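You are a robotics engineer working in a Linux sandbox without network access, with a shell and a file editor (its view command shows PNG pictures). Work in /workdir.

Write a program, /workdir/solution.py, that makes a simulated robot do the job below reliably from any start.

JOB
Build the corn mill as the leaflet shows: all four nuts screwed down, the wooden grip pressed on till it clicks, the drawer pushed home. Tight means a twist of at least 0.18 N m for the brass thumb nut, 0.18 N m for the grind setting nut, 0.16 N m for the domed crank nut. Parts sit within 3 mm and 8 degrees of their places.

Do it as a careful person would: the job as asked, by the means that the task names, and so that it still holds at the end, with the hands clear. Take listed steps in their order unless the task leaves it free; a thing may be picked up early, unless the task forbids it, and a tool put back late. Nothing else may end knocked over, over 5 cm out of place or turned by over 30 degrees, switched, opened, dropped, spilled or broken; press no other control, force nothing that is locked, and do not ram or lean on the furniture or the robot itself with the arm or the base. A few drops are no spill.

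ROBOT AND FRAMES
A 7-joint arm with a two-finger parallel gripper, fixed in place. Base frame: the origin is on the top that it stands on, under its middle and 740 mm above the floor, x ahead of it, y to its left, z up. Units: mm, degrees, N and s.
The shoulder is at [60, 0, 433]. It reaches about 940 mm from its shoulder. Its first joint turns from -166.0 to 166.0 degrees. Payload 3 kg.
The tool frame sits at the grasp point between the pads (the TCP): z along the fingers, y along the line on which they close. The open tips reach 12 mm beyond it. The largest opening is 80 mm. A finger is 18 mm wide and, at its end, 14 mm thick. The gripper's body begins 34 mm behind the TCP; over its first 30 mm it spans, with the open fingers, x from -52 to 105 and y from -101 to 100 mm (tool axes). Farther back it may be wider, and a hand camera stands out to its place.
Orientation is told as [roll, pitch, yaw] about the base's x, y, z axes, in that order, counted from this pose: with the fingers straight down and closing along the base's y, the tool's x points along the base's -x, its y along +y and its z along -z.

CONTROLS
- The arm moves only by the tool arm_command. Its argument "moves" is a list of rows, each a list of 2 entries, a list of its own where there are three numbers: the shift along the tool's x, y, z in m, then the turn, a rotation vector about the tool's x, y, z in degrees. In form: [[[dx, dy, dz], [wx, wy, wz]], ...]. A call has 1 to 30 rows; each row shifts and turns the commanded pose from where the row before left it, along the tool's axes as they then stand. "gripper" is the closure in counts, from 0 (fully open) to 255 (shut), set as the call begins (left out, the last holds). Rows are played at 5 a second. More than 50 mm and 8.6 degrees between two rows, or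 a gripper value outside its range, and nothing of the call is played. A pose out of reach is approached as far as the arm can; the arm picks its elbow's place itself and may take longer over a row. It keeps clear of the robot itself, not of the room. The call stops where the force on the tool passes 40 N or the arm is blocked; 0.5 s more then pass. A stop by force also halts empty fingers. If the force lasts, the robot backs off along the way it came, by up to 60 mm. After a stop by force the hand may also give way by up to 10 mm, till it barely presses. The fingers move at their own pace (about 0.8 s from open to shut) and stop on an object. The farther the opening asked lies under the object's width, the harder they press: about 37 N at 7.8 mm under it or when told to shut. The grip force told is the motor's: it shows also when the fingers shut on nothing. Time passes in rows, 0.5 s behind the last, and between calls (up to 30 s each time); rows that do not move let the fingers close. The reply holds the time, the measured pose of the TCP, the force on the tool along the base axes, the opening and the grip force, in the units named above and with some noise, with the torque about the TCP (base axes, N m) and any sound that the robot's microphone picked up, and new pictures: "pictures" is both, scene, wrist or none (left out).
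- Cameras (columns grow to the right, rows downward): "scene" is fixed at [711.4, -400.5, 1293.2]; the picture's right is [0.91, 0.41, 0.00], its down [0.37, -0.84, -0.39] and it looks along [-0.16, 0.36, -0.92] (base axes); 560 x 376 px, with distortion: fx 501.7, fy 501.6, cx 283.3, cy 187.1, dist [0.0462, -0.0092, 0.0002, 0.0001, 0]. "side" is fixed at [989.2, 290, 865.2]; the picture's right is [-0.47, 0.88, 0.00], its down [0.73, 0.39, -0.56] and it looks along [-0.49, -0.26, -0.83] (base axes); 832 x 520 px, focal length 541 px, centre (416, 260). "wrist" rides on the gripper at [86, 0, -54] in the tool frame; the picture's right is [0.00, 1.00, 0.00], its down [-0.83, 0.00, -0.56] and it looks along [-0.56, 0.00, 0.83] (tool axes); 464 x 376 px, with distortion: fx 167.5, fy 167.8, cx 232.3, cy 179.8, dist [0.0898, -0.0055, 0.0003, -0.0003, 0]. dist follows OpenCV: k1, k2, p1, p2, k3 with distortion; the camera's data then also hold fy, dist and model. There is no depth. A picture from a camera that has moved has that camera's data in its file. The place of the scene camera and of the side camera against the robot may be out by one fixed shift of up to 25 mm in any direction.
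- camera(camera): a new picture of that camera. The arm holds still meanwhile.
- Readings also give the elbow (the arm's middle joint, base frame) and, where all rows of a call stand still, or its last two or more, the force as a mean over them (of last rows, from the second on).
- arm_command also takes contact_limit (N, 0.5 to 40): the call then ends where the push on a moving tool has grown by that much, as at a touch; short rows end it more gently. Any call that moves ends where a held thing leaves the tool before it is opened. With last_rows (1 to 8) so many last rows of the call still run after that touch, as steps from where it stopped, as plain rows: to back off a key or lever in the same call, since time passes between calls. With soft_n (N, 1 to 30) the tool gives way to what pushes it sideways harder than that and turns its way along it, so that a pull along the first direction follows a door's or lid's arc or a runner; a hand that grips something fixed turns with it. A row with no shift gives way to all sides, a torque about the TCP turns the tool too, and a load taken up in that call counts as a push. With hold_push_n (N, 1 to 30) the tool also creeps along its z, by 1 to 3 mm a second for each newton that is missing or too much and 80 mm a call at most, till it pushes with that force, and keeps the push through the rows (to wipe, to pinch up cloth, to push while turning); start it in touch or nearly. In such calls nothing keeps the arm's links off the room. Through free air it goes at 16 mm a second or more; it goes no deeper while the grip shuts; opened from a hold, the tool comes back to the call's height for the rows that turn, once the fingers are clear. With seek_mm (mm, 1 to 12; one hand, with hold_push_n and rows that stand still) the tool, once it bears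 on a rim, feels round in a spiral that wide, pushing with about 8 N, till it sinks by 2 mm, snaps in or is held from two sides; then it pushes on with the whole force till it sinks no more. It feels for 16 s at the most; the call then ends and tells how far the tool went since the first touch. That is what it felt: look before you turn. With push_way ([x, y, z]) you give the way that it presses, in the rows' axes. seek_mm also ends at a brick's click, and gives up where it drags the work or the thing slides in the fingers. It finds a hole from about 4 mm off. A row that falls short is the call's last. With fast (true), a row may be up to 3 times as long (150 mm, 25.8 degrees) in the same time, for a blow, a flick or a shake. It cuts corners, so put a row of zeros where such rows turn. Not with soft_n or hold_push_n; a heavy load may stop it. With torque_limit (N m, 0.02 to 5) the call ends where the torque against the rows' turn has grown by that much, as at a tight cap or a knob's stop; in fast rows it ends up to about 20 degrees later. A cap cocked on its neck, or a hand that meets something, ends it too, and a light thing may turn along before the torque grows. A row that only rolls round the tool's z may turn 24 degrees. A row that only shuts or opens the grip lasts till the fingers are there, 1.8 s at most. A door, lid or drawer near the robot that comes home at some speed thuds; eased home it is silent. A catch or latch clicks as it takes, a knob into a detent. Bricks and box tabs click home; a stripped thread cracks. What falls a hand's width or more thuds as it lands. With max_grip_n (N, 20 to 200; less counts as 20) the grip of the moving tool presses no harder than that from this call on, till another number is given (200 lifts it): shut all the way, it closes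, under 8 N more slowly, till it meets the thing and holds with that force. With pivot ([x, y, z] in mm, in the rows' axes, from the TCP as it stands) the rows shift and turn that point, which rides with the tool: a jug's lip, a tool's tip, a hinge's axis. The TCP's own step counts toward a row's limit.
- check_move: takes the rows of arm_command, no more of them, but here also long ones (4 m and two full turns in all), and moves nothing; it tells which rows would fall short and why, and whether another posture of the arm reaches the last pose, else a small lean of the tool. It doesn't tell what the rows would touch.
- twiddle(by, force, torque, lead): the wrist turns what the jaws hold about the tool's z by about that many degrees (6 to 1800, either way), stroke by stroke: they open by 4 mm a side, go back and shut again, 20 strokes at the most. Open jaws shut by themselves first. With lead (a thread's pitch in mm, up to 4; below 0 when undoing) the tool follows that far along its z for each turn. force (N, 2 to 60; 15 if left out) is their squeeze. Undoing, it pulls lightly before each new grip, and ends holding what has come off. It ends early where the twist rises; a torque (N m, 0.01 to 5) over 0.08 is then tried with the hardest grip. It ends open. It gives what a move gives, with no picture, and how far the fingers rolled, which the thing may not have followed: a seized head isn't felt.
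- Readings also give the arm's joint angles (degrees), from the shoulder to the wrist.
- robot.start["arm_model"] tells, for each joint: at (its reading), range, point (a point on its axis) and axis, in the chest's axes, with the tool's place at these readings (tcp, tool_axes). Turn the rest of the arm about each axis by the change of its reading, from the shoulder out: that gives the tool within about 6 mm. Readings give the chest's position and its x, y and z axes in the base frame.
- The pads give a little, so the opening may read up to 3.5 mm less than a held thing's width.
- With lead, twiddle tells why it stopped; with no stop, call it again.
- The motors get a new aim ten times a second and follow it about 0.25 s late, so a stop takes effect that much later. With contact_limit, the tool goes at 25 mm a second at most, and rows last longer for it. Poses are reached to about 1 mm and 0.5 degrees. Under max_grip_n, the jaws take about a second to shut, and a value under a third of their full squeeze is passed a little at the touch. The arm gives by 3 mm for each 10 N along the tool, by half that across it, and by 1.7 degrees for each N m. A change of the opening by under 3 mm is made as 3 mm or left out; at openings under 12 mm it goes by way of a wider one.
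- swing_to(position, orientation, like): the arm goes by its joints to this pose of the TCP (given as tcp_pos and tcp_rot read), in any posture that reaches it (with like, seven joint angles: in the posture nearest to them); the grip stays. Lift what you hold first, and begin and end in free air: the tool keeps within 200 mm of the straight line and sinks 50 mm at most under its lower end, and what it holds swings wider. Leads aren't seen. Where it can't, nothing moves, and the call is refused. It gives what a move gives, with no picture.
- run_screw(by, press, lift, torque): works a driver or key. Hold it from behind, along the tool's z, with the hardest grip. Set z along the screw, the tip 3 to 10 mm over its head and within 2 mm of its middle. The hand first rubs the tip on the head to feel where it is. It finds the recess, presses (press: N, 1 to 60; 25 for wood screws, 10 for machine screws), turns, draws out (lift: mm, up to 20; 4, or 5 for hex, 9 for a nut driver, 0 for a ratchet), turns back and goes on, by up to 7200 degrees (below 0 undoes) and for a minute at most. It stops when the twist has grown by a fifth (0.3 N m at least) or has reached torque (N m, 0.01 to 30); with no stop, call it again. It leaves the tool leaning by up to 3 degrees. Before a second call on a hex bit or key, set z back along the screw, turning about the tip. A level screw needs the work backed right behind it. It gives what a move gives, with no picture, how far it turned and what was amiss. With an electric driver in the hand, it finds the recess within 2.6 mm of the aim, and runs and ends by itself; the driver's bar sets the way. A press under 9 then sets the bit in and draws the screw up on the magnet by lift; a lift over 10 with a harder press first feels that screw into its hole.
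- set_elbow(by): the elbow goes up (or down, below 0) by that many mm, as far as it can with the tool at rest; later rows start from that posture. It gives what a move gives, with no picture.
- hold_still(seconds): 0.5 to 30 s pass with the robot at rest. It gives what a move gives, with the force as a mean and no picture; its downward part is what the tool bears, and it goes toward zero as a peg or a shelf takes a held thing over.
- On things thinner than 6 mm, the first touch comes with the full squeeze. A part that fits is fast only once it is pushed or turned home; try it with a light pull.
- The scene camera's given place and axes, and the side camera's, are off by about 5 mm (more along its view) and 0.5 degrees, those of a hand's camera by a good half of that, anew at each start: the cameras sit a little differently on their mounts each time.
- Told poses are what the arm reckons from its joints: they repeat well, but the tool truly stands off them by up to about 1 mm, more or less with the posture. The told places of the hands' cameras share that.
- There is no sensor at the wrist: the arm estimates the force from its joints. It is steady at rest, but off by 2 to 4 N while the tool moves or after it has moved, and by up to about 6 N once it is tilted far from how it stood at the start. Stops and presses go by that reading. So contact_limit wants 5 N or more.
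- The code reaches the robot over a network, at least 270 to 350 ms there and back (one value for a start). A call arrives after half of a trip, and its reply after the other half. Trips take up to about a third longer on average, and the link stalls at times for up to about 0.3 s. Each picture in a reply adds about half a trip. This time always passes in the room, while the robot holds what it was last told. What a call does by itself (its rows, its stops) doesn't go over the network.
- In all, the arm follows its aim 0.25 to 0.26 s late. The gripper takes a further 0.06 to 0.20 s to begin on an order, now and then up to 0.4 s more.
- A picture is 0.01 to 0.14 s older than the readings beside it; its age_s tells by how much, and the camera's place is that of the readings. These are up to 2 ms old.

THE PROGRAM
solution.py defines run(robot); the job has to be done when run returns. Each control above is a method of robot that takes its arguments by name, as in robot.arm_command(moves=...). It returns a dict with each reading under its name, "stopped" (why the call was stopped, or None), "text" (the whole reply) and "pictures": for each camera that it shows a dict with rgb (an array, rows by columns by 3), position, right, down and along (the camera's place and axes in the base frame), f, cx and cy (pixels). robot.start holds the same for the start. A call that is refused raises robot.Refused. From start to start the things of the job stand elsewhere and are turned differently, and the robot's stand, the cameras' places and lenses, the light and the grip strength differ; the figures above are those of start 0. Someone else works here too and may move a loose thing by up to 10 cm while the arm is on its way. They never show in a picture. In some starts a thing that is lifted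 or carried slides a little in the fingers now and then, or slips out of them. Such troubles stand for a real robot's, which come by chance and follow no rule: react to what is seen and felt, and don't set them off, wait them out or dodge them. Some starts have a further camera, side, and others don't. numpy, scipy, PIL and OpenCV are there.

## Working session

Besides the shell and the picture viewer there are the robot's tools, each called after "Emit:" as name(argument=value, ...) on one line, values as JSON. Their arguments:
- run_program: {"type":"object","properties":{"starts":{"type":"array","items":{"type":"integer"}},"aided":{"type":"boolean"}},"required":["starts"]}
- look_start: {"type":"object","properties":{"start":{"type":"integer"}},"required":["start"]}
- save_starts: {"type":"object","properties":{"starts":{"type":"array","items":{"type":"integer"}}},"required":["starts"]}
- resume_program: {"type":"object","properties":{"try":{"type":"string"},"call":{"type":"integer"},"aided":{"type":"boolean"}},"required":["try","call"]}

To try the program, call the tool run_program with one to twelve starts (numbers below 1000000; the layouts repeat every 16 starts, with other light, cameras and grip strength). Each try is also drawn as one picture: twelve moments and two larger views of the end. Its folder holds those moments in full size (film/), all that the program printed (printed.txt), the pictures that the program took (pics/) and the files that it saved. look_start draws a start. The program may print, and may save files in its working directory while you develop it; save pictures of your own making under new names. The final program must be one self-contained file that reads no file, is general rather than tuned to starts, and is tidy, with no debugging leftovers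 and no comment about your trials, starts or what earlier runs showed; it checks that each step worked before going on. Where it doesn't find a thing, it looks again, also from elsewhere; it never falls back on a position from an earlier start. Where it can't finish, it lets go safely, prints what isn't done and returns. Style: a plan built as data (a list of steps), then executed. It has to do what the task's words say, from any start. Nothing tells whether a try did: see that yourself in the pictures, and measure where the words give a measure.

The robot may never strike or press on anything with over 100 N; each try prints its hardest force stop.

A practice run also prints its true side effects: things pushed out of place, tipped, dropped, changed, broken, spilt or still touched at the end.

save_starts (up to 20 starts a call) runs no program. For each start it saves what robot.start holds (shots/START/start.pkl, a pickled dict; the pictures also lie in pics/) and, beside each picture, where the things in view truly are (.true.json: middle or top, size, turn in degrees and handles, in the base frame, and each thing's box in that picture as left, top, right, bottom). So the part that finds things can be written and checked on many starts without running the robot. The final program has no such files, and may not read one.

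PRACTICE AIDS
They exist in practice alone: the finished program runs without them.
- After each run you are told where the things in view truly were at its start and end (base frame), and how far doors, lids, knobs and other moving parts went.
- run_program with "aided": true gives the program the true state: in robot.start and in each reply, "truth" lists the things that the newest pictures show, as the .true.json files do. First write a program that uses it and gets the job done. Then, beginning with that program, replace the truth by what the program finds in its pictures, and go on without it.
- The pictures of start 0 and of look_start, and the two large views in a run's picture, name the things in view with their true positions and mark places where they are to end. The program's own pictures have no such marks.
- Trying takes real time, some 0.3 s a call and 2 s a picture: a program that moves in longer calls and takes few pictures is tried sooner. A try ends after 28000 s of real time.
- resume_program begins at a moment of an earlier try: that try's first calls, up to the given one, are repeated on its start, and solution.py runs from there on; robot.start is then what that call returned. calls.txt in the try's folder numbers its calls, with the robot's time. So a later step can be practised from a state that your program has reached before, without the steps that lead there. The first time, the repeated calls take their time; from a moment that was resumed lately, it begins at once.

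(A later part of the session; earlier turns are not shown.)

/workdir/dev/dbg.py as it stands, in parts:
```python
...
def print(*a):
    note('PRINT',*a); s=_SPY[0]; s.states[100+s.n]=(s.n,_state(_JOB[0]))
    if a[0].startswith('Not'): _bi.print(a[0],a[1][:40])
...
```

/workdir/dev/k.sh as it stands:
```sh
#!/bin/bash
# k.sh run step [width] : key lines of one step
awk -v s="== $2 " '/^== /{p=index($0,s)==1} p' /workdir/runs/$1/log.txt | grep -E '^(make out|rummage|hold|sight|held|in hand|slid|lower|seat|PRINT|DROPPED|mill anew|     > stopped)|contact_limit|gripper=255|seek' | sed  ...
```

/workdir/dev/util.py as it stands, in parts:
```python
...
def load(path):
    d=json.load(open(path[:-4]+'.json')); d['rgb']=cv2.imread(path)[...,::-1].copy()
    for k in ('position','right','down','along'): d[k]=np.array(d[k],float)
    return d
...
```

```bash
cd /workdir && bash dev/k.sh 028_start434 14 170 | head -90
```

```text
hold 80 0 6 [678,-59,22,59,0,0] 0 to [517,-72,198,31,0,0] [0,0,184] yaw 180 lean 0.0
sight domed nut 0.59 [-0.1,0.1,0,0,0,0] TRUE[-0.6,0.1,0] 0.65
sight domed nut 0.7 [-0.1,-0.2,0,0,0,0] TRUE[-0.6,0.3,0] 0.82
#522 arm9 contact_limit=8 p[412.8,-579.6,22.3] r[0.4,0.1,0.3] F[-1.7,0.3,3.2] w36.1 g0
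#523 arm1 gripper=255 p[412.9,-579.3,22] r[0.4,0.1,0.3] F[-1.4,0.7,3] w22.8 g45.4
held 22.8 [-0.3,0,-0,-0.4,-0.1,-0.3]
#528 arm1 gripper=255 p[313.5,-546.1,159.5] r[0.5,-0.2,-19.2] F[-1.9,0.2,0.2] w0 g35.1
DROPPED domed nut 5 18 [345,-558,135]
PRINT the domed nut slipped out
sight mill 0.5 0.68 [-0.2,1.6,0,0,0,-0.9] TRUE[0.9,1.3,0] y0
make out domed nut 0.84 col 0.73 [363.3,-547.5,19.3] yaw 144.4 lean 92.8 TRUE[-31.3,4.5,-19.3] tilt180
rummage [(0.48,[336,-543,12]),(0.45,[334,-547,12]),(0.4,[332,-542,15]),(0.4,[329,-546,13]),(0.38,[334,-542,10]),(0.37,[335,-540,13])]
make out domed nut 0.94 col 0.18 [331.2,-543.2,21.7] yaw 151.9 lean 161.5 TRUE[0.8,0.2,-21.7] tilt180
make out domed nut 0.79 col 0.9 [391.2,-654.6,11.2] yaw -36.5 lean 87 TRUE[-59.2,111.6,-11.2] tilt180
make out domed nut 1 col 0.69 [99.8,-407.2,4.7] yaw 145.2 lean 41.3 TRUE[232.2,-135.8,-4.7] tilt180
make out domed nut 0.94 col 0.92 [85.7,-410.6,11.4] yaw 42.8 lean 89.6 TRUE[246.3,-132.4,-11.4] tilt180
rummage [(0.09,[332,-545,10]),(0.09,[336,-544,11]),(0.08,[336,-546,11]),(0.08,[336,-546,12]),(0.08,[331,-545,19]),(0.08,[330,-546,7])]
make out domed nut 0.86 col 0.79 [220.5,-203.9,0] yaw 43.4 lean 0 TRUE[111.5,-339.1,-0] tilt180
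make out domed nut 0.75 col 0.6 [150.7,-146.9,7.9] yaw 174 lean 0 TRUE[181.3,-396.1,-7.9] tilt180
make out domed nut 0.97 col 0.91 [99.4,-407.3,4.9] yaw 146.3 lean 41.2 TRUE[232.6,-135.7,-4.9] tilt180
make out domed nut 0.78 col 0.95 [275.8,-249.2,17.7] yaw -49.8 lean 106.2 TRUE[56.2,-293.8,-17.7] tilt180
rummage [(0.11,[332,-545,12]),(0.1,[335,-541,13]),(0.09,[337,-543,13]),(0.09,[333,-539,15]),(0.08,[333,-543,10]),(0.08,[334,-546,14])]
make out domed nut 0.73 col 0 [-10.7,-509.6,112.2] yaw -78.6 lean 42.1 TRUE[342.7,-33.4,-112.2] tilt180
make out domed nut 1.07 col 0.96 [-150,-204.6,4.8] yaw 144.3 lean 46.3 TRUE[482,-338.4,-4.8] tilt180
make out domed nut 1.04 col 0.75 [-205.7,-178.7,22.7] yaw 158 lean 148.5 TRUE[537.7,-364.3,-22.7] tilt180
make out domed nut 0.83 col 0.9 [206.6,-696.1,127.8] yaw -42.8 lean 115.1 TRUE[125.4,153.1,-127.8] tilt180
PRINT the domed nut lies where the hand cannot get at it
sight mill 0.6 0.71 [-0.6,0.3,0,0,0,0.3] TRUE[0.2,1.2,0] y-1
make out domed nut 0.85 col 0.74 [-241.2,-131.7,11.8] yaw -64.6 lean 89.9 TRUE[573.2,-411.3,-11.8] tilt180
rummage [(0.51,[335,-542,12]),(0.49,[333,-544,11]),(0.46,[496,-855,15]),(0.43,[333,-540,11]),(0.43,[329,-546,13]),(0.43,[332,-542,15])]
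make out domed nut 1.03 col 0.21 [331.1,-543.7,20.3] yaw 171.9 lean 165.8 TRUE[0.9,0.7,-20.3] tilt180
make out domed nut 0.99 col 0.86 [494.9,-836.8,6] yaw -127.2 lean 35.8 TRUE[-162.9,293.8,-6] tilt180
make out domed nut 0.95 col 0.84 [330.9,-712.1,11.4] yaw 53.9 lean 90.9 TRUE[1.1,169.1,-11.4] tilt180
make out domed nut 0.85 col 0.92 [198.8,-673.2,91.1] yaw 32.9 lean 89.4 TRUE[133.2,130.2,-91.1] tilt180
rummage [(0.1,[331,-545,12]),(0.09,[336,-544,14]),(0.08,[212,-211,17]),(0.08,[332,-544,20]),(0.08,[337,-543,15]),(0.08,[332,-544,12])]
make out domed nut 0.8 col 0.99 [276.3,-222.8,21.6] yaw 35.7 lean 150.2 TRUE[55.7,-320.2,-21.6] tilt180
make out domed nut 0.71 col 0.59 [152.8,-144.7,8.2] yaw -83.8 lean 0 TRUE[179.2,-398.3,-8.2] tilt180
make out domed nut 0.85 col 0.85 [222.5,-202.6,7.7] yaw 162.4 lean 0 TRUE[109.5,-340.4,-7.7] tilt180
make out domed nut 0.89 col 0.75 [221.3,-204.4,0.1] yaw 59 lean 0 TRUE[110.7,-338.6,-0.1] tilt180
PRINT the domed nut lies where the hand cannot get at it
#781 arm15 contact_limit=15 p[235.8,-270.8,141] r[0,-0.1,-117.2] F[-2.2,-0.2,-1.2] w80 g0.1
sight mill 0.58 0.7 [-0.3,0.3,0,0,0,0.2] TRUE[0.3,1.4,0] y-1
make out domed nut 1.05 col 0.31 [331.4,-544,19.3] yaw 171.9 lean 172.8 TRUE[0.6,1,-19.3] tilt180
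rummage [(0.52,[334,-544,12]),(0.48,[334,-540,12]),(0.43,[351,-731,15]),(0.43,[351,-730,16]),(0.37,[336,-542,14]),(0.35,[329,-545,14])]
make out domed nut 1.07 col 0.21 [332,-543.9,20.3] yaw 130.4 lean 174.9 TRUE[0,0.9,-20.3] tilt180
make out domed nut 0.96 col 0.86 [330.1,-711.8,11.6] yaw 54.4 lean 90.3 TRUE[1.9,168.8,-11.6] tilt180
make out domed nut 0.75 col 0.87 [257,-708.5,101.7] yaw 60.5 lean 90.9 TRUE[75,165.5,-101.7] tilt180
make out domed nut 0.86 col 0.58 [294.5,-636.7,19.2] yaw 146.2 lean 90.7 TRUE[37.5,93.7,-19.2] tilt180
rummage [(0.09,[334,-545,11]),(0.09,[332,-545,11]),(0.09,[150,-147,20]),(0.09,[333,-546,11]),(0.08,[332,-545,10]),(0.08,[269,-242,17])]
make out domed nut 0.8 col 0.99 [190.8,-156.6,29.6] yaw 42 lean 148.7 TRUE[141.2,-386.4,-29.6] tilt180
make out domed nut 0.83 col 0.85 [220.1,-202.2,0.1] yaw 43.1 lean 0 TRUE[111.9,-340.8,-0.1] tilt180
make out domed nut 0.81 col 0.88 [665.5,-447,19.6] yaw -149.3 lean 90 TRUE[-333.5,-96,-19.6] tilt180
make out domed nut 0.87 col 0.81 [220.5,-203.9,0] yaw 23.3 lean 0 TRUE[111.5,-339.1,-0] tilt180
PRINT the domed nut lies where the hand cannot get at it
#872 arm14 contact_limit=15 p[237.1,-270.3,142.4] r[-0.2,0,-116.6] F[-2.6,-0.4,-2.9] w80 g0.1
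sight mill 0.59 0.71 [0.1,0.2,0,0,0,0.1] TRUE[0.6,1.2,0] y-1
make out domed nut 1.02 col 0.29 [332,-543.3,20.7] yaw 130.4 lean 177.5 TRUE[-0,0.3,-20.7] tilt180
rummage [(0.49,[333,-547,12]),(0.48,[330,-546,13]),(0.45,[493,-853,16]),(0.43,[347,-727,14]),(0.41,[336,-542,12]),(0.41,[331,-542,16])]
make out domed nut 0.98 col 0.17 [331.6,-542.4,20.8] yaw 109 lean 165.2 TRUE[0.4,-0.6,-20.8] tilt180
make out domed nut 0.98 col 0.86 [493.5,-838.2,5.4] yaw -127.1 lean 36.9 TRUE[-161.5,295.2,-5.4] tilt180
make out domed nut 0.9 col 0.76 [386.6,-690.2,1.9] yaw 94.3 lean 56.1 TRUE[-54.6,147.2,-1.9] tilt180
make out domed nut 0.86 col 0.91 [256.9,-664.5,10.8] yaw -133.6 lean 71.4 TRUE[75.1,121.5,-10.8] tilt180
rummage [(0.1,[335,-547,9]),(0.1,[334,-551,14]),(0.09,[337,-546,15]),(0.09,[335,-543,9]),(0.08,[336,-542,14]),(0.08,[332,-545,14])]
make out domed nut 0.67 col 0.51 [152.9,-144.6,0.4] yaw -169.3 lean 0 TRUE[179.1,-398.4,-0.4] tilt180
make out domed nut 0.84 col 0.84 [220,-202.5,0.4] yaw 155 lean 0 TRUE[112,-340.5,-0.4] tilt180
make out domed nut 0.77 col 0.92 [201.1,-686.3,118.7] yaw -100.2 lean 88.7 TRUE[130.9,143.3,-118.7] tilt180
make out domed nut 0.89 col 0.86 [680.2,-434.1,15.1] yaw -128.2 lean 59.5 TRUE[-348.2,-108.9,-15.1] tilt180
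rummage [(0.11,[332,-546,12]),(0.09,[332,-543,14]),(0.09,[336,-541,14]),(0.09,[333,-546,18]),(0.09,[332,-543,18]),(0.09,[334,-543,13])]
make out domed nut 0.88 col 0.93 [293,-717.7,22.4] yaw 47.7 lean 83.6 TRUE[39,174.7,-22.4] tilt180
make out domed nut 0.84 col 0.89 [438.4,-463.5,12] yaw 155.7 lean 92.3 TRUE[-106.4,-79.5,-12] tilt180
make out domed nut 0.77 col 0.59 [264.8,-607,119.5] yaw -25.4 lean 92.5 TRUE[67.2,64,-119.5] tilt180
PRINT the domed nut lies where the hand cannot get at it
#993 arm14 contact_limit=15 p[255.2,-553.3,290.5] r[-0.2,-0.1,89.1] F[-2,0.9,-2.4] w80 g0.1
sight mill 0.63 0.72 [-0.8,-0.3,0,0,0,0] TRUE[-0.3,1.5,0] y-1
make out domed nut 0.95 col 0.83 [492.9,-836.8,6] yaw -127.4 lean 36.6 TRUE[-160.9,293.8,-6] tilt180
rummage [(0.44,[329,-546,15]),(0.4,[337,-543,13]),(0.39,[212,-628,17]),(0.38,[333,-542,14]),(0.36,[209,-626,17]),(0.36,[210,-686,98])]
make out domed nut 0.86 col 0.73 [405.4,-503.9,11.4] yaw -32.9 lean 89.1 TRUE[-73.4,-39.1,-11.4] tilt180
make out domed nut 0.87 col 0.86 [243.8,-644.7,15.7] yaw 55.6 lean 98.1 TRUE[88.2,101.7,-15.7] tilt180
make out domed nut 0.83 col 0.85 [206.1,-696.3,130.1] yaw 149.5 lean 112.3 TRUE[125.9,153.3,-130.1] tilt180
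make out domed nut 0.86 col 0.93 [387.5,-690.9,1.4] yaw -26.3 lean 56.7 TRUE[-55.5,147.9,-1.4] tilt180
rummage [(0.1,[332,-544,12]),(0.1,[336,-545,11]),(0.09,[210,-212,21]),(0.09,[332,-545,11]),(0.09,[336,-545,11]),(0.09,[333,-546,10])]
make out domed nut 0.81 col 0.83 [212.8,-213,7.8] yaw -87.4 lean 0 TRUE[119.2,-330,-7.8] tilt180
make out domed nut 0.82 col 0.86 [220.7,-203.8,0.1] yaw -92.5 lean 0 TRUE[111.3,-339.2,-0.1] tilt180
make out domed nut 0.79 col 0.85 [153,-144.5,8.2] yaw 173.3 lean 0 TRUE[179,-398.5,-8.2] tilt180
make out domed nut 0.77 col 0.89 [666.5,-444.3,19.3] yaw -149.2 lean 90.5 TRUE[-334.5,-98.7,-19.3] tilt180
rummage [(0.11,[333,-543,15]),(0.1,[334,-545,11]),(0.1,[332,-543,16]),(0.09,[331,-546,15]),(0.09,[330,-545,16]),(0.09,[329,-539,14])]
make out domed nut 0.84 col 0.92 [327.4,-713.6,14.4] yaw 148.5 lean 105.3 TRUE[4.6,170.6,-14.4] tilt180
make out domed nut 0.91 col 0.88 [437.7,-460.2,10.6] yaw -33.6 lean 86.7 TRUE[-105.7,-82.8,-10.6] tilt180
make out domed nut 0.83 col 0.92 [263.1,-612.1,98.2] yaw 132.7 lean 85.4 TRUE[68.9,69.1,-98.2] tilt180
make out domed nut 0.83 col 0.84 [501.1,-914.8,12.2] yaw 16 lean 43.7 TRUE[-169.1,371.8,-12.2] tilt180
```

```bash
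cd /workdir && cat > dev/t45.py <<'EOF'
import pickle,sys,numpy as np
run=sys.argv[1]
L=pickle.load(open(f'/workdir/runs/{run}/log.pkl','rb')); last={}
for i,(t,r) in enumerate(L):
    for th in r.get('truth') or []:
        n=th['name']
        if any(k in n for k in ('leaflet','board','hose','vac')):
            c=np.array(th.get('centre') or th.get('top'))
            key=(n,tuple(np.round(th['size'])))
            prev=last.setdefault(key,[])
            if prev and min(np.linalg.norm(c-p[1]) for p in prev)>8 : print(i,t,n,c,[ (p[0],p[1].tolist()) for p in prev][-1:])
            if not prev or min(np.linalg.norm(c-p[1]) for p in prev)>8: prev.append([i,c])
            else: min(prev,key=lambda p:np.linalg.norm(c-p[1]))[0]=i
EOF
python3 dev/t45.py 028_start434 | head -20; python3 dev/t45.py 028_start425 | head; sed -n 66,84p src/c_shapes.py; cat dev/dbg.py | head -120
```

```text
11 find the mill and its parts green hose plug [  93. -179.   16.] [(11, [131.0, -179.0, 16.0])]
21 slide the drawer in black hose plug [1115. -192.   16.] [(21, [1077.0, -191.0, 16.0])]
def domed_nut_shape():
    shape = Shape(1.5).lathe([(7.7, 0), (7.7, 3.5)], rims=(0,)).circle(3.1, 0)
    return shape.lathe([(11.5, 3.5), (11.5, 14.8)], rims=(0,)).ball(10.8, 12.5)


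def grip_shape():
    return Shape(1.5).lathe([(9.2, 0), (9.8, 6.2), (14.9, 21.6)], rims=(0,)).ball(14.5, 25.7)


def board_shape(half_width, *blocks):
    """A board of the kit, with the rests and pegs on it; its solids end a little under what lies on them."""
    edge = rectangle(-half_width, half_width, -135, 135)
    shape = Shape(5.0).loop(edge, BOARD).block(edge, 0, BOARD - 3)
    for x, y, half_x, half_y, top in blocks:
        shape.block(rectangle(x - half_x, x + half_x, y - half_y, y + half_y), 0, top - 2)
    return shape


def leaflet_shape():


# ---- dev only
import pickle as _pk, builtins as _bi, time as _time, traceback as _tb, base64 as _b64
_LOG=[]; _SPY=[None]; _JOB=[]
def note(*a):
    _LOG.append(' '.join(str(x.tolist() if isinstance(x,np.ndarray) else x) for x in a).replace(', ',','))
def print(*a):
    note('PRINT',*a); s=_SPY[0]; s.states[100+s.n]=(s.n,_state(_JOB[0]))
    if a[0].startswith('Not'): _bi.print(a[0],a[1][:40])
class Spy:
    def __init__(s,robot):
        s.r=robot; s.start=robot.start; s.Refused=robot.Refused; s.log=[]; s.n=0; s.tag=''; s.truth=[]; s.last=robot.start; s.see(robot.start); s.states={}; s.log.append(('start',robot.start))
    def see(s,rep):
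        for t in rep.get('truth') or []:
            old=[o for o in s.truth if o['name']==t['name']]
            if 'thumb' in t['name']:
                old=sorted(old,key=lambda o:np.linalg.norm(np.subtract(o['centre'],t['centre'])))
                old=old[:1] if old and np.linalg.norm(np.subtract(old[0]['centre'],t['centre']))<12 else []
            s.truth=[o for o in s.truth if not any(o is x for x in old)]+[dict(t,n=s.n)]
    def __getattr__(s,name):
        def f(**k):
            try: rep=getattr(s.r,name)(**k)
            except s.Refused as e: s.n+=1; note(f'#{s.n} {name} REFUSED',str(e)[:200]); s.log.append((s.tag,{})); raise
            s.n+=1; s.see(rep)
            opts=' '.join(f'{a}={np.round(b,2).tolist() if isinstance(b,list) else b}' for a,b in k.items() if a!='moves')
            if 'tcp_pos' in rep:
                s.last=rep
                note(f"#{s.n} {name[:3]}{len(k.get('moves',[]))} {opts} t{rep['time_s']:.0f} p{rep['tcp_pos']} r{rep['tcp_rot']} F{rep['wrist_force']} M{rep['moment'][2]} w{rep['gripper_width']} g{rep['grasp_force']} j7 {rep['joint angles'][6]:.0f} ez{rep['elbow'][2]:.0f}"+_near(rep))
            else: note(f"#{s.n} {name} {opts}")
            known=('time_s','tcp_pos','tcp_rot','wrist_force','moment','gripper_width','grasp_force','joint','elbow','chest','stops so','taken','mean force')
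            for l in rep['text'].split('\n'):
                if l and not l.startswith(known): note('     >',l[:200])
            s.log.append((s.tag,rep)); return rep
        return f
    def save(s): _pk.dump(s.log,open('log.pkl','wb')); _pk.dump(s.states,open('states.pkl','wb')); open('log.txt','w').write('\n'.join(_LOG)+'\n')
def show(T): return f"{T[:3,3].round(1).tolist()} yaw {heading(T):.1f} lean {lean(T):.1f}"
def change(A,B): return untwist(inverse(A)@B).round(1).tolist()
TRUE={'body':('corn mill body',(0,5)),'drawer':('meal drawer',(0,-44.5)),'spring':('burr spring',(0,0)),'ring burr':('ring burr',(0,0)),'cone burr':('cone burr',(0,0)),'hopper':('mill hopper',(0,0)),'thumb nut':('brass thumb nut',(0,0)),'grind nut':('grind setting nut',(0,0)),'crank':('mill crank',(-51.3,0)),'domed nut':('domed crank nut',(0,0)),'wooden grip':('wooden crank grip',(0,0))}
def versus(part):
    s=_SPY[0]; n,off=TRUE[part.kind.name]
    T=[(pose(*t['centre'][:2],t['foot_top_z'][0],t['yaw'])@pose(*off),t) for t in (s.truth if s else []) if t['name']==n]
    if not T: return 'at '+show(part.place)
    P,t=min(T,key=lambda p:np.linalg.norm(p[0][:3,3]-part.place[:3,3])); d=P[:3,3]-part.place[:3,3]
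    return f"TRUE{'' if t['n']==s.n else '(old)'}{d.round(1).tolist()}" + (f" y{wrap(heading(P)-heading(part.place),part.kind.period):.0f}" if part.kind.period else '') + (f" tilt{t['tilt']}" if t['tilt'] else '')
import random as _rn
DROPS={}; DROP_P=0; _RND=[]; _DROPPED={}
SHIFT=False; _SH={}
def _shift(job,i):
    s=_SPY[0]
    if not _SH:
        r=_rn.Random(int(abs(s.start['tcp_pos'][1])*10)+SEED+77); d=r.uniform(20,70)*np.exp(1j*r.uniform(0,6.3)); _SH.update(i=r.choice([4,6,7,8,9,11,12,13,13,14,15,16,17,17,18]),d=pose(d.real,d.imag*.5,0,r.uniform(-8,8)))
    if SHIFT and _SH['i']==i:
        _SH['i']=-1; note('SHIFTED',i,show(_SH['d'])); job.bench.move_mill(job.bench.mill.place@_SH['d'])
_align=Job.align
def _al(job,*a,**k):
    _shift(job,[x.name for x in _FULL].index(_SPY[0].tag)); return _align(job,*a,**k)
Job.align=_al
def probe(job,path):
    s=_SPY[0]; arm=job.arm
    if not _RND: _RND.append(_rn.Random(int(abs(s.start['tcp_pos'][1])*10)+SEED))
    rnd=_RND[0]
    if _DROPPED.get(s.tag) or rnd.random()>=DROP_P: _DROPPED[s.tag]=1; return
    _DROPPED[s.tag]=1; k=rnd.randrange(0,max(len(path)-2,1))
    if k and not arm.follow(path[:k]): return
    arm.follow(path[k:k+4],gripper=closure(job.hold.width+20)); arm.jaws(0)
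    note('DROPPED',job.part.kind.name,k,len(path),(path[min(k+1,len(path)-1)]@job.held)[:3,3].round())
SEED=0
def _state(job):
    b=job.bench; return dict(mount=b.mount,parts=[(p.kind.name,p.place,p.fitted) for p in b.parts if not p.lost],boards=[(BOARDS.index(p.kind),p.place) for p in b.boards],spots=b.spots)
def begin(job,step):
    _JOB[:]=[job]; s=_SPY[0]; s.tag=step.name; i=_FULL.index(step); s.states[i]=(s.n,_state(job)); note(f'== {i} {step.name} cpu{_time.process_time():.0f}')
    if step.action in (screw_down,straighten,press_on): _shift(job,i)
    if job.bench.mill is None and RESUME:
        st=_pk.loads(_b64.b64decode(RESUME)); b=job.bench; b.mount=np.array(st['mount']); K={k.name:k for k in (*KIT,BODY,LEAFLET)}
        b.parts=[Part(K[n],np.array(p),f) for n,p,f in st['parts']]; b.mill=b.parts[0]; b.boards=[Part(BOARDS[k],np.array(p)) for k,p in st['boards']]; b.spots=[np.array(p) for p in st['spots']]
_run=run; _FULL=list(PLAN); RESUME=None; STEPS=None
def run(robot):
    s=_SPY[0]=Spy(robot); _pick_steps(robot)
    if STEPS is not None: PLAN[:]=[_FULL[i] for i in STEPS]
    try: _run(s); s.states[99]=(s.n,_state(_JOB[0]))
    except Exception as e:
        note(_tb.format_exc()); _bi.print('!',s.tag,repr(e)[:150])
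        try: s.camera(camera='wrist')
        except Exception: pass
    finally: s.save()
BY_START={}
def _pick_steps(robot):
    global STEPS,DROP_P
    for k,v in BY_START.items():
        if np.allclose(k,robot.start['tcp_pos'],atol=1.0):
            STEPS=[x for x in v if isinstance(x,int)]; DROP_P=([x for x in v if isinstance(x,float)]+[DROP_P])[0]

def _near(rep):
    T=[t for t in rep.get('truth') or [] if t['name'] in [v[0] for v in TRUE.values()] and t['name']!='corn mill body']
    if not T or not any(k in _SPY[0].tag for k in ('screw','straight','press')): return ''
    n=TRUE[{'thumb':'thumb nut','grind':'grind nut','domed':'domed nut','straight':'domed nut','press':'wooden grip'}[[k for k in ('thumb','grind','domed','straight','press') if k in _SPY[0].tag][0]]][0]
    C=[t for t in T if t['name']=='mill crank' and t['centre'][2]>100]; T=[t for t in T if t['name']==n]
    if not T: return ''
    t=min(T,key=lambda t:np.linalg.norm(np.subtract(t['centre'],rep['tcp_pos'])))
    return f" N z{t['foot_top_z'][0]:.0f} y{t['yaw']:.0f}"+(f" C y{C[0]['yaw']:.0f} t{C[0]['tilt']}" if C else '')Traceback (most recent call last):
  File "/workdir/dev/t45.py", line 9, in <module>
    key=(n,tuple(np.round(th['size'])))
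                          ~~^^^^^^^^
KeyError: 'size'
Traceback (most recent call last):
  File "/workdir/dev/t45.py", line 9, in <module>
    key=(n,tuple(np.round(th['size'])))
                          ~~^^^^^^^^
KeyError: 'size'
```

```bash
cd /workdir && cat > dev/t45.py <<'EOF'
import pickle,sys,numpy as np
run=sys.argv[1]
L=pickle.load(open(f'/workdir/runs/{run}/log.pkl','rb')); last={}
for i,(t,r) in enumerate(L):
    for th in r.get('truth') or []:
        n=th['name']
        if any(k in n for k in ('leaflet','vac board')):
            c=np.array(th.get('centre') or th.get('top'))
            if n not in last: print(i,th)
            elif np.linalg.norm(c-last[n][1])>5: print(last[n][0],'->',i,t,n,last[n][1],c)
            last[n]=(i,c)
EOF
python3 dev/t45.py 028_start434 | head -20; python3 dev/t45.py 028_start425 | head; sed -n 83,92p src/c_shapes.py
```

```text
0 {'name': 'corn mill leaflet', 'centre': [88.0, -655.0, 133.0], 'size': [420.0, 193.0, 265.0], 'yaw': 133.0, 'tilt': 0, 'foot_top_z': [0.0, 265.0]}
660 -> 675 set the domed nut on the spindle corn mill leaflet [  88. -655.  133.] [ 321. -820.  133.]
676 -> 677 set the domed nut on the spindle corn mill leaflet [ 321. -820.  133.] [ 312. -820.  133.]
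0 {'name': 'corn mill leaflet', 'centre': [556.0, -363.0, 133.0], 'size': [420.0, 193.0, 265.0], 'yaw': 174.0, 'tilt': 0, 'foot_top_z': [0.0, 265.0]}
1033 -> 1052 put the crank on the square corn mill leaflet [ 557. -363.  133.] [ 607. -351.  133.]
1301 -> 1317 put the crank on the square corn mill leaflet [ 607. -351.  133.] [ 684. -336.  133.]
1341 -> 1342 put the crank on the square corn mill leaflet [ 684. -338.  133.] [ 678. -346.  133.]
1343 -> 1344 put the crank on the square corn mill leaflet [ 678. -346.  133.] [ 674. -351.  133.]
1361 -> 1373 put the crank on the square corn mill leaflet [ 674. -351.  133.] [ 661. -361.  133.]

def leaflet_shape():
    """Origin under the middle of the lower edge; the sheet leans back towards +y."""
    shape = Shape(6.0).solid([(x, y, z) for x in (-210, 210) for y, z in ((0, 0), (0, 4), (150, 264), (195, 0))])
    for side in (-210, 210):
        shape.line((side, 0, 4), (side, 150, 264))
    return shape.line((-210, 0, 4), (210, 0, 4)).line((-200, 50, 90.7), (200, 50, 90.7))


def spots(radius, z):
```

```bash
cd /workdir && grep -E '^#(65[5-9]|66[0-9]|67[0-7]) ' -A1 runs/028_start434/log.txt | grep -v '^--' | grep -v '^landed' | cut -c1-150; grep -E '^leaflet|^calibration' runs/028_start434/log.txt runs/028_start425/log.txt;  grep -E '^#(103[3-9]|104[0-9]|105[0-2]) ' -A1 runs/028_start425/log.txt | grep -v '^--' | grep -v '^landed' | grep -v camera | cut -c1-150
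```

```text
#655 arm18 gripper=0 t1644 p[9.0,-506.7,248.2] r[0.1,0.0,-155.6] F[-1.3,-1.6,0.0] M0.01 w80.0 g0.1 j7 43 ez718
#656 camera camera=wrist
#657 arm16 gripper=0 t1648 p[8.7,-508.1,248.6] r[0.2,-0.1,-45.9] F[-3.5,0.6,-1.1] M0.05 w80.0 g0.1 j7 -60 ez725
#658 camera camera=wrist
#659 arm16 gripper=0 t1653 p[8.6,-508.7,247.5] r[0.6,0.0,64.1] F[-4.1,-0.2,0.1] M-0.09 w80.0 g0.0 j7 -164 ez727
#660 camera camera=wrist
E [(73,42),(70,92),(70,74),(68,150),(64,41),(63,92)]
#661 arm18 gripper=0 t1667 p[-120.6,-226.5,72.3] r[-0.2,-0.1,31.4] F[-0.4,-2.3,-0.6] M0.02 w80.0 g0.0 j7 -203 ez661
#662 camera camera=wrist
#663 arm16 gripper=0 t1671 p[-121.4,-226.6,73.8] r[0.0,-0.1,-78.9] F[-1.6,1.9,-0.2] M0.06 w80.0 g0.0 j7 -102 ez657
#664 camera camera=wrist
#665 arm16 gripper=0 t1676 p[-121.5,-226.6,74.1] r[-0.1,-0.2,171.3] F[-4.2,0.2,-1.4] M0.03 w80.0 g0.1 j7 7 ez657
#666 camera camera=wrist
E [(107,46),(102,47),(90,90),(83,86),(77,149),(71,0)]
#667 arm8  t1687 p[-147.3,-256.8,260.4] r[0.0,-0.1,171.4] F[-0.5,0.6,-2.5] M-0.04 w80.0 g0.1 j7 76 ez752
#668 arm11 gripper=0 t1690 p[-156.2,-200.7,71.3] r[0.0,0.1,162.8] F[-1.0,-1.2,0.5] M-0.07 w80.0 g0.0 j7 6 ez654
     > out of reach,approached as far as the arm can: row 10 (row 10: the arm would meet the robot's body; short by 4.0 mm and 0.0 degrees)
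#669 camera camera=wrist
#670 arm16 gripper=0 t1695 p[-156.7,-200.0,69.8] r[0.3,0.1,-164.4] F[-1.5,-0.7,1.1] M-0.01 w80.0 g0.1 j7 91 ez640
     > out of reach,approached as far as the arm can: row 5 (row 5: the arm would meet the robot's body; short by 0.0 mm and 4.0 degrees)
#671 camera camera=wrist
#672 arm26 gripper=0 t1700 p[-156.2,-199.7,69.2] r[0.3,0.3,-47.8] F[-0.5,1.4,-0.4] M-0.07 w80.0 g0.0 j7 -24 ez640
     > out of reach,approached as far as the arm can: row 16 (row 16: the arm would meet the robot's body; short by 0.0 mm and 3.0 degrees)
#673 camera camera=wrist
E [(104,149),(101,142),(100,142),(100,142),(97,149),(96,149)]
#674 arm8  t1713 p[-182.6,-222.6,259.7] r[0.2,0.1,-47.9] F[-1.3,2.0,-1.8] M-0.11 w80.0 g0.0 j7 -85 ez759
#675 arm22 gripper=0 t1718 p[212.6,-714.6,245.7] r[0.1,0.0,82.0] F[-1.2,-0.2,-0.7] M0.06 w80.0 g0.0 j7 -153 ez598
#676 camera camera=wrist
#677 arm16 gripper=0 t1723 p[211.9,-714.1,247.1] r[-0.3,-0.2,-27.9] F[-0.6,-1.0,0.3] M-0.05 w80.0 g0.1 j7 -52 ez604
runs/028_start434/log.txt:calibration [219.2,-491.7,0.0] yaw 138.5 lean 0.0 [0.62,0.56] [1.9,1.8,-1.57,-0.57,0.06,-0.07]
runs/028_start434/log.txt:leaflet 0.41 [-18.2,113.9,0.0] yaw -5.5 lean 0.0
runs/028_start425/log.txt:calibration [582.8,-120.6,0.0] yaw -171.4 lean 0.0 [0.74,0.7] [-1.85,-0.55,-4.4,-0.22,-0.08,0.06]
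runs/028_start425/log.txt:leaflet 0.41 [-27.1,169.3,0.0] yaw -15.7 lean 0.0
sight mill 0.69 0.66 [-0.1,-0.3,0.0,0.0,0.0,-0.2] TRUE[-0.3,-0.8,0.0] y1
#1034 arm23 gripper=0 t2815 p[66.0,-350.4,108.1] r[-0.1,0.2,71.0] F[1.2,-0.1,0.1] M0.09 w80.0 g0.2 j7 -168 ez700
#1036 arm16 gripper=0 t2819 p[66.1,-349.3,108.0] r[-0.2,-0.1,-39.2] F[0.1,1.1,0.3] M-0.02 w80.0 g0.0 j7 -90 ez696
#1038 arm16 gripper=0 t2824 p[65.3,-349.5,107.2] r[-0.2,0.1,-148.9] F[1.5,0.5,-0.6] M0.06 w80.0 g0.0 j7 7 ez687
E [(102,90),(97,8),(95,92),(88,90),(88,89),(88,0)]
#1040 arm7  t2836 p[64.0,-349.4,260.5] r[-0.1,0.3,-149.0] F[0.3,1.7,1.1] M0.06 w80.0 g0.0 j7 86 ez737
#1041 arm2  t2837 p[64.1,-349.4,260.4] r[-0.1,0.3,-149.0] F[0.5,1.7,1.5] M0.08 w80.0 g0.1 j7 86 ez737
#1042 arm15  t2841 p[66.6,-540.0,379.4] r[0.2,0.2,-44.3] F[-0.5,0.3,0.7] M0.05 w80.0 g0.1 j7 -17 ez689
#1043 set0 by=120 t2843 p[67.2,-539.9,379.8] r[0.1,0.1,-44.4] F[-0.5,-0.2,-0.2] M0.06 w80.0 g0.0 j7 -39 ez744
     > out of reach,approached as far as the arm can: row 1
#1044 swi0 position=[66.18,-539.96,380.0] orientation=[0.0,0.0,-44.34] like=[-89.34,0.0,0.0,125.0,0.0,35.0,-45.0] t2847 p[65.8,-539.7,379.8] r[0.0,0.0
#1045 arm25 gripper=0 t2853 p[-16.2,-313.2,104.7] r[0.1,0.0,-163.8] F[0.7,1.2,0.9] M0.14 w80.0 g0.1 j7 48 ez701
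#1047 arm16 gripper=0 t2857 p[-16.8,-313.0,104.9] r[0.0,0.2,-54.1] F[-0.4,1.6,0.8] M-0.01 w80.0 g0.1 j7 -24 ez700
#1049 arm16 gripper=0 t2862 p[-17.5,-312.6,105.0] r[-0.1,-0.1,56.3] F[-0.3,1.5,0.6] M0.0 w80.0 g0.0 j7 -104 ez694
E [(96,0),(95,92),(93,92),(92,99),(90,92),(90,107)]
#1051 arm7  t2873 p[-18.7,-320.4,260.2] r[-0.1,-0.1,56.2] F[0.7,-1.2,0.2] M-0.08 w80.0 g0.1 j7 -181 ez746
#1052 arm23 gripper=0 t2879 p[584.1,-119.3,223.9] r[-0.4,-0.1,-81.1] F[0.4,1.7,-1.1] M0.08 w80.0 g0.0 j7 29 ez614
```

```bash
cd /workdir && for a in "425 13" "427 17" "428 11" "431 9" "432 13" "435 5"; do set -- $a; echo "--- $a"; bash dev/k.sh 028_start$1 $2 135 | grep -E '^(make out|rummage|PRINT|DROPPED|hold|seat)' | head -11; done
```

```text
--- 425 13
make out crank 1.53 col 0.72 [389.6,43.3,16.6] yaw 179.1 lean 0 TRUE[0.7,-0.2,1.4] y-0
hold 14 0 24 [309,8,31,-9,0,0] 0 to [546,-15,182,114,0,0] [0,0,168] yaw 90 lean 0.0
DROPPED crank 5 20 [481,7,101]
PRINT the crank slipped out
make out crank 1.38 col 0.68 [469.3,13.3,12.2] yaw 167.8 lean 90.3 TRUE[3.9,14.1,-14.2] y0 tilt92
make out crank 1.45 col 0.42 [469.1,12.5,13.5] yaw 167.5 lean 90.4 TRUE[4.1,14.8,-15.5] y0 tilt92
PRINT the crank lies where the hand cannot get at it
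make out crank 1.45 col 0.55 [469.2,12.7,13.4] yaw 167.6 lean 90.3 TRUE[4,14.6,-15.4] y0 tilt92
PRINT the crank lies where the hand cannot get at it
make out crank 1.42 col 0.52 [471.5,23.4,13] yaw 167.8 lean 90.9 TRUE[1.7,3.9,-15] y0 tilt92
hold 6 0 50 [337,6,30,184,-0,-0] 0 to [341,-23,38,123,-0,0] [229.2,54.3,20.8] yaw -110.6 lean 90.9
--- 427 17
make out wooden grip 0.71 col 0.04 [475.9,-320.6,78.4] yaw -164 lean 4.4 TRUE[-213.9,180.6,-70.4]
rummage [(0.22,[514,-122,131]),(0.21,[511,-135,125]),(0.2,[675,-132,128]),(0.2,[684,-130,123]),(0.2,[505,-132,122]),(0.2,[523,-126,123]
make out wooden grip 0.72 col 0.7 [477.2,-119.8,91.5] yaw 176 lean 0 TRUE[-215.2,-20.2,-83.5]
make out wooden grip 0.8 col 0.53 [676.9,-67.6,94.8] yaw 52 lean 38.8 TRUE[-414.9,-72.4,-86.8]
make out wooden grip 0.8 col 0.91 [973.9,24.6,16.9] yaw -98 lean 72.9 TRUE[-711.9,-164.6,-8.9]
make out wooden grip 0.85 col 0.77 [709.4,23.9,10.6] yaw -121.8 lean 76.1 TRUE[-447.4,-163.9,-2.6]
rummage [(0.11,[260,-139,27]),(0.08,[602,-261,15]),(0.08,[624,-200,98]),(0.08,[459,41,14]),(0.07,[978,-96,20]),(0.07,[887,-213,15])]
make out wooden grip 1.26 col 0.55 [314.9,-151.6,17.6] yaw -14.4 lean 77.3 TRUE[18.1,-4.4,-17.6] tilt76
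make out wooden grip 1.42 col 0.52 [315.1,-152.8,16] yaw -10.5 lean 77.1 TRUE[17.9,-3.2,-16] tilt76
PRINT the wooden grip lies where the hand cannot get at it
make out wooden grip 1.41 col 0.56 [315.2,-152.1,15.4] yaw -13.3 lean 75.1 TRUE[17.8,-3.9,-15.4] tilt76
--- 428 11
hold 112 0 6 [344,-86,22,56,0,0] 0 to [561,-69,172,36,0,0] [0,0,158] yaw -150 lean 0.0
DROPPED grind nut 8 20 [155,-443,137]
PRINT the grind nut slipped out
make out grind nut 0.98 col 0.48 [163.2,-454.7,19.4] yaw -178.9 lean 160.8 TRUE[1.8,-0.3,-21.4] tilt161
rummage [(0.71,[166,-456,8]),(0.57,[166,-455,12]),(0.34,[165,-455,14]),(0.33,[157,-466,21]),(0.31,[166,-455,29]),(0.31,[166,-454,23])]
make out grind nut 1.17 col 0.95 [163.3,-454.3,19.6] yaw -178.5 lean 159.7 TRUE[1.7,-0.7,-21.6] tilt161
PRINT the grind nut lies where the hand cannot get at it
make out grind nut 1.12 col 0.96 [163.5,-454.7,19.2] yaw 137.2 lean 160.9 TRUE[1.5,-0.3,-21.2] tilt161
rummage [(0.66,[166,-455,8]),(0.54,[166,-455,12]),(0.35,[165,-454,14]),(0.34,[164,-453,18]),(0.33,[157,-466,22]),(0.32,[168,-466,24])]
make out grind nut 1.16 col 0.95 [163.4,-454.6,19.3] yaw -56.6 lean 160.8 TRUE[1.6,-0.4,-21.3] tilt161
PRINT the grind nut lies where the hand cannot get at it
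--- 431 9
hold 120 0 40 [203,-17,24,17,-4,14] 0 to [632,-19,131,54,-12,9] [-83.1,0,115] yaw -150 lean 0.0
DROPPED thumb nut 24 27 [639,-198,162]
seat thumb nut 0.29 [0.1,0.1,3.3,0,0.1,-0] TRUE[-15.9,26.5,-35] tilt180 -0.27
seat thumb nut 0.25 [-0.1,0,2.2,-0.1,-0.1,-0] TRUE[-15.9,26.5,-35] tilt180 -0.18
PRINT the thumb nut does not sit on its seat
make out thumb nut 1.09 col 0.39 [641.1,-178.1,96.2] yaw -30 lean 177.4 TRUE[-0.1,-0.9,-16.2] tilt180
rummage [(0.64,[641,-179,88]),(0.44,[641,-179,93]),(0.42,[641,-176,93]),(0.4,[639,-181,92]),(0.4,[643,-178,92]),(0.39,[638,-178,92])]
make out thumb nut 1.33 col 0.87 [641.1,-179.2,95.8] yaw 78.4 lean 178.6 TRUE[-0.1,0.2,-15.8] tilt180
PRINT the thumb nut lies where the hand cannot get at it
make out thumb nut 1.29 col 0.85 [640.7,-178.8,95.9] yaw 59.9 lean 178.8 TRUE[0.3,-0.2,-15.9] tilt180
PRINT the thumb nut lies where the hand cannot get at it
--- 432 13
make out crank 1.38 col 0.89 [304.9,55.3,17.3] yaw -176 lean 0 TRUE[0.3,-0.7,0.7] y-0
hold 14 0 38 [227,14,33,-10,3,15] 0 to [488,-13,184,118,-13,-7] [0,0,168] yaw 90 lean 0.0
DROPPED crank 14 21 [487,-22,181]
PRINT the crank slipped out
make out crank 1.03 col 0.48 [525.7,-215.9,13.8] yaw 179.8 lean 75.1 TRUE[-129.6,307.6,-16.8] y136 tilt92
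make out crank 1 col 0.12 [619.9,-210.2,13.1] yaw -179.7 lean 97.6 TRUE[-223.8,301.9,-16.1] y136 tilt92
rummage [(0.57,[434,57,11]),(0.55,[445,69,12]),(0.46,[439,75,13]),(0.46,[427,63,12]),(0.39,[439,62,17]),(0.36,[420,81,15])]
make out crank 1.25 col 0.58 [406.3,102.1,12.5] yaw -43.9 lean 94.7 TRUE[-10.2,-10.5,-15.5] y-0 tilt92
PRINT the crank lies where the hand cannot get at it
make out crank 1.28 col 0.67 [406.6,102.4,13] yaw -44 lean 95.5 TRUE[-10.5,-10.7,-16] y0 tilt92
PRINT the crank lies where the hand cannot get at it
--- 435 5
hold 80 0 5 [351,-81,60,51,0,0] 0 to [501,-73,161,55,0,0] [0,0,109] yaw -120 lean 0.0
DROPPED cone burr 10 14 [188,-458,207]
seat cone burr 0.25 [0.1,-0.1,2.6,-0.5,0.3,0] TRUE[-39.3,46.2,-18] tilt22 0.01
seat cone burr 0.26 [0.3,0.3,13.7,0.6,1.7,0] TRUE[-39.3,46.2,-18] tilt22 0.11
PRINT the cone burr does not sit on its seat
make out cone burr 1.27 col 0.78 [174.2,-440.3,84.9] yaw 176.5 lean 22.4 TRUE[-6.2,7.3,-6.9] tilt22
make out cone burr 1.31 col 0.64 [174.2,-440,84.7] yaw -168.7 lean 21.4 TRUE[-6.2,7,-6.7] tilt22
PRINT the cone burr lies where the hand cannot get at it
make out cone burr 1.33 col 0.4 [174.3,-440.5,84.5] yaw -152.1 lean 21.9 TRUE[-6.3,7.5,-6.5] tilt22
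PRINT the cone burr lies where the hand cannot get at it
make out cone burr 1.33 col 0.34 [174.2,-440.7,84.9] yaw -152.1 lean 22.1 TRUE[-6.2,7.7,-6.9] tilt22
```

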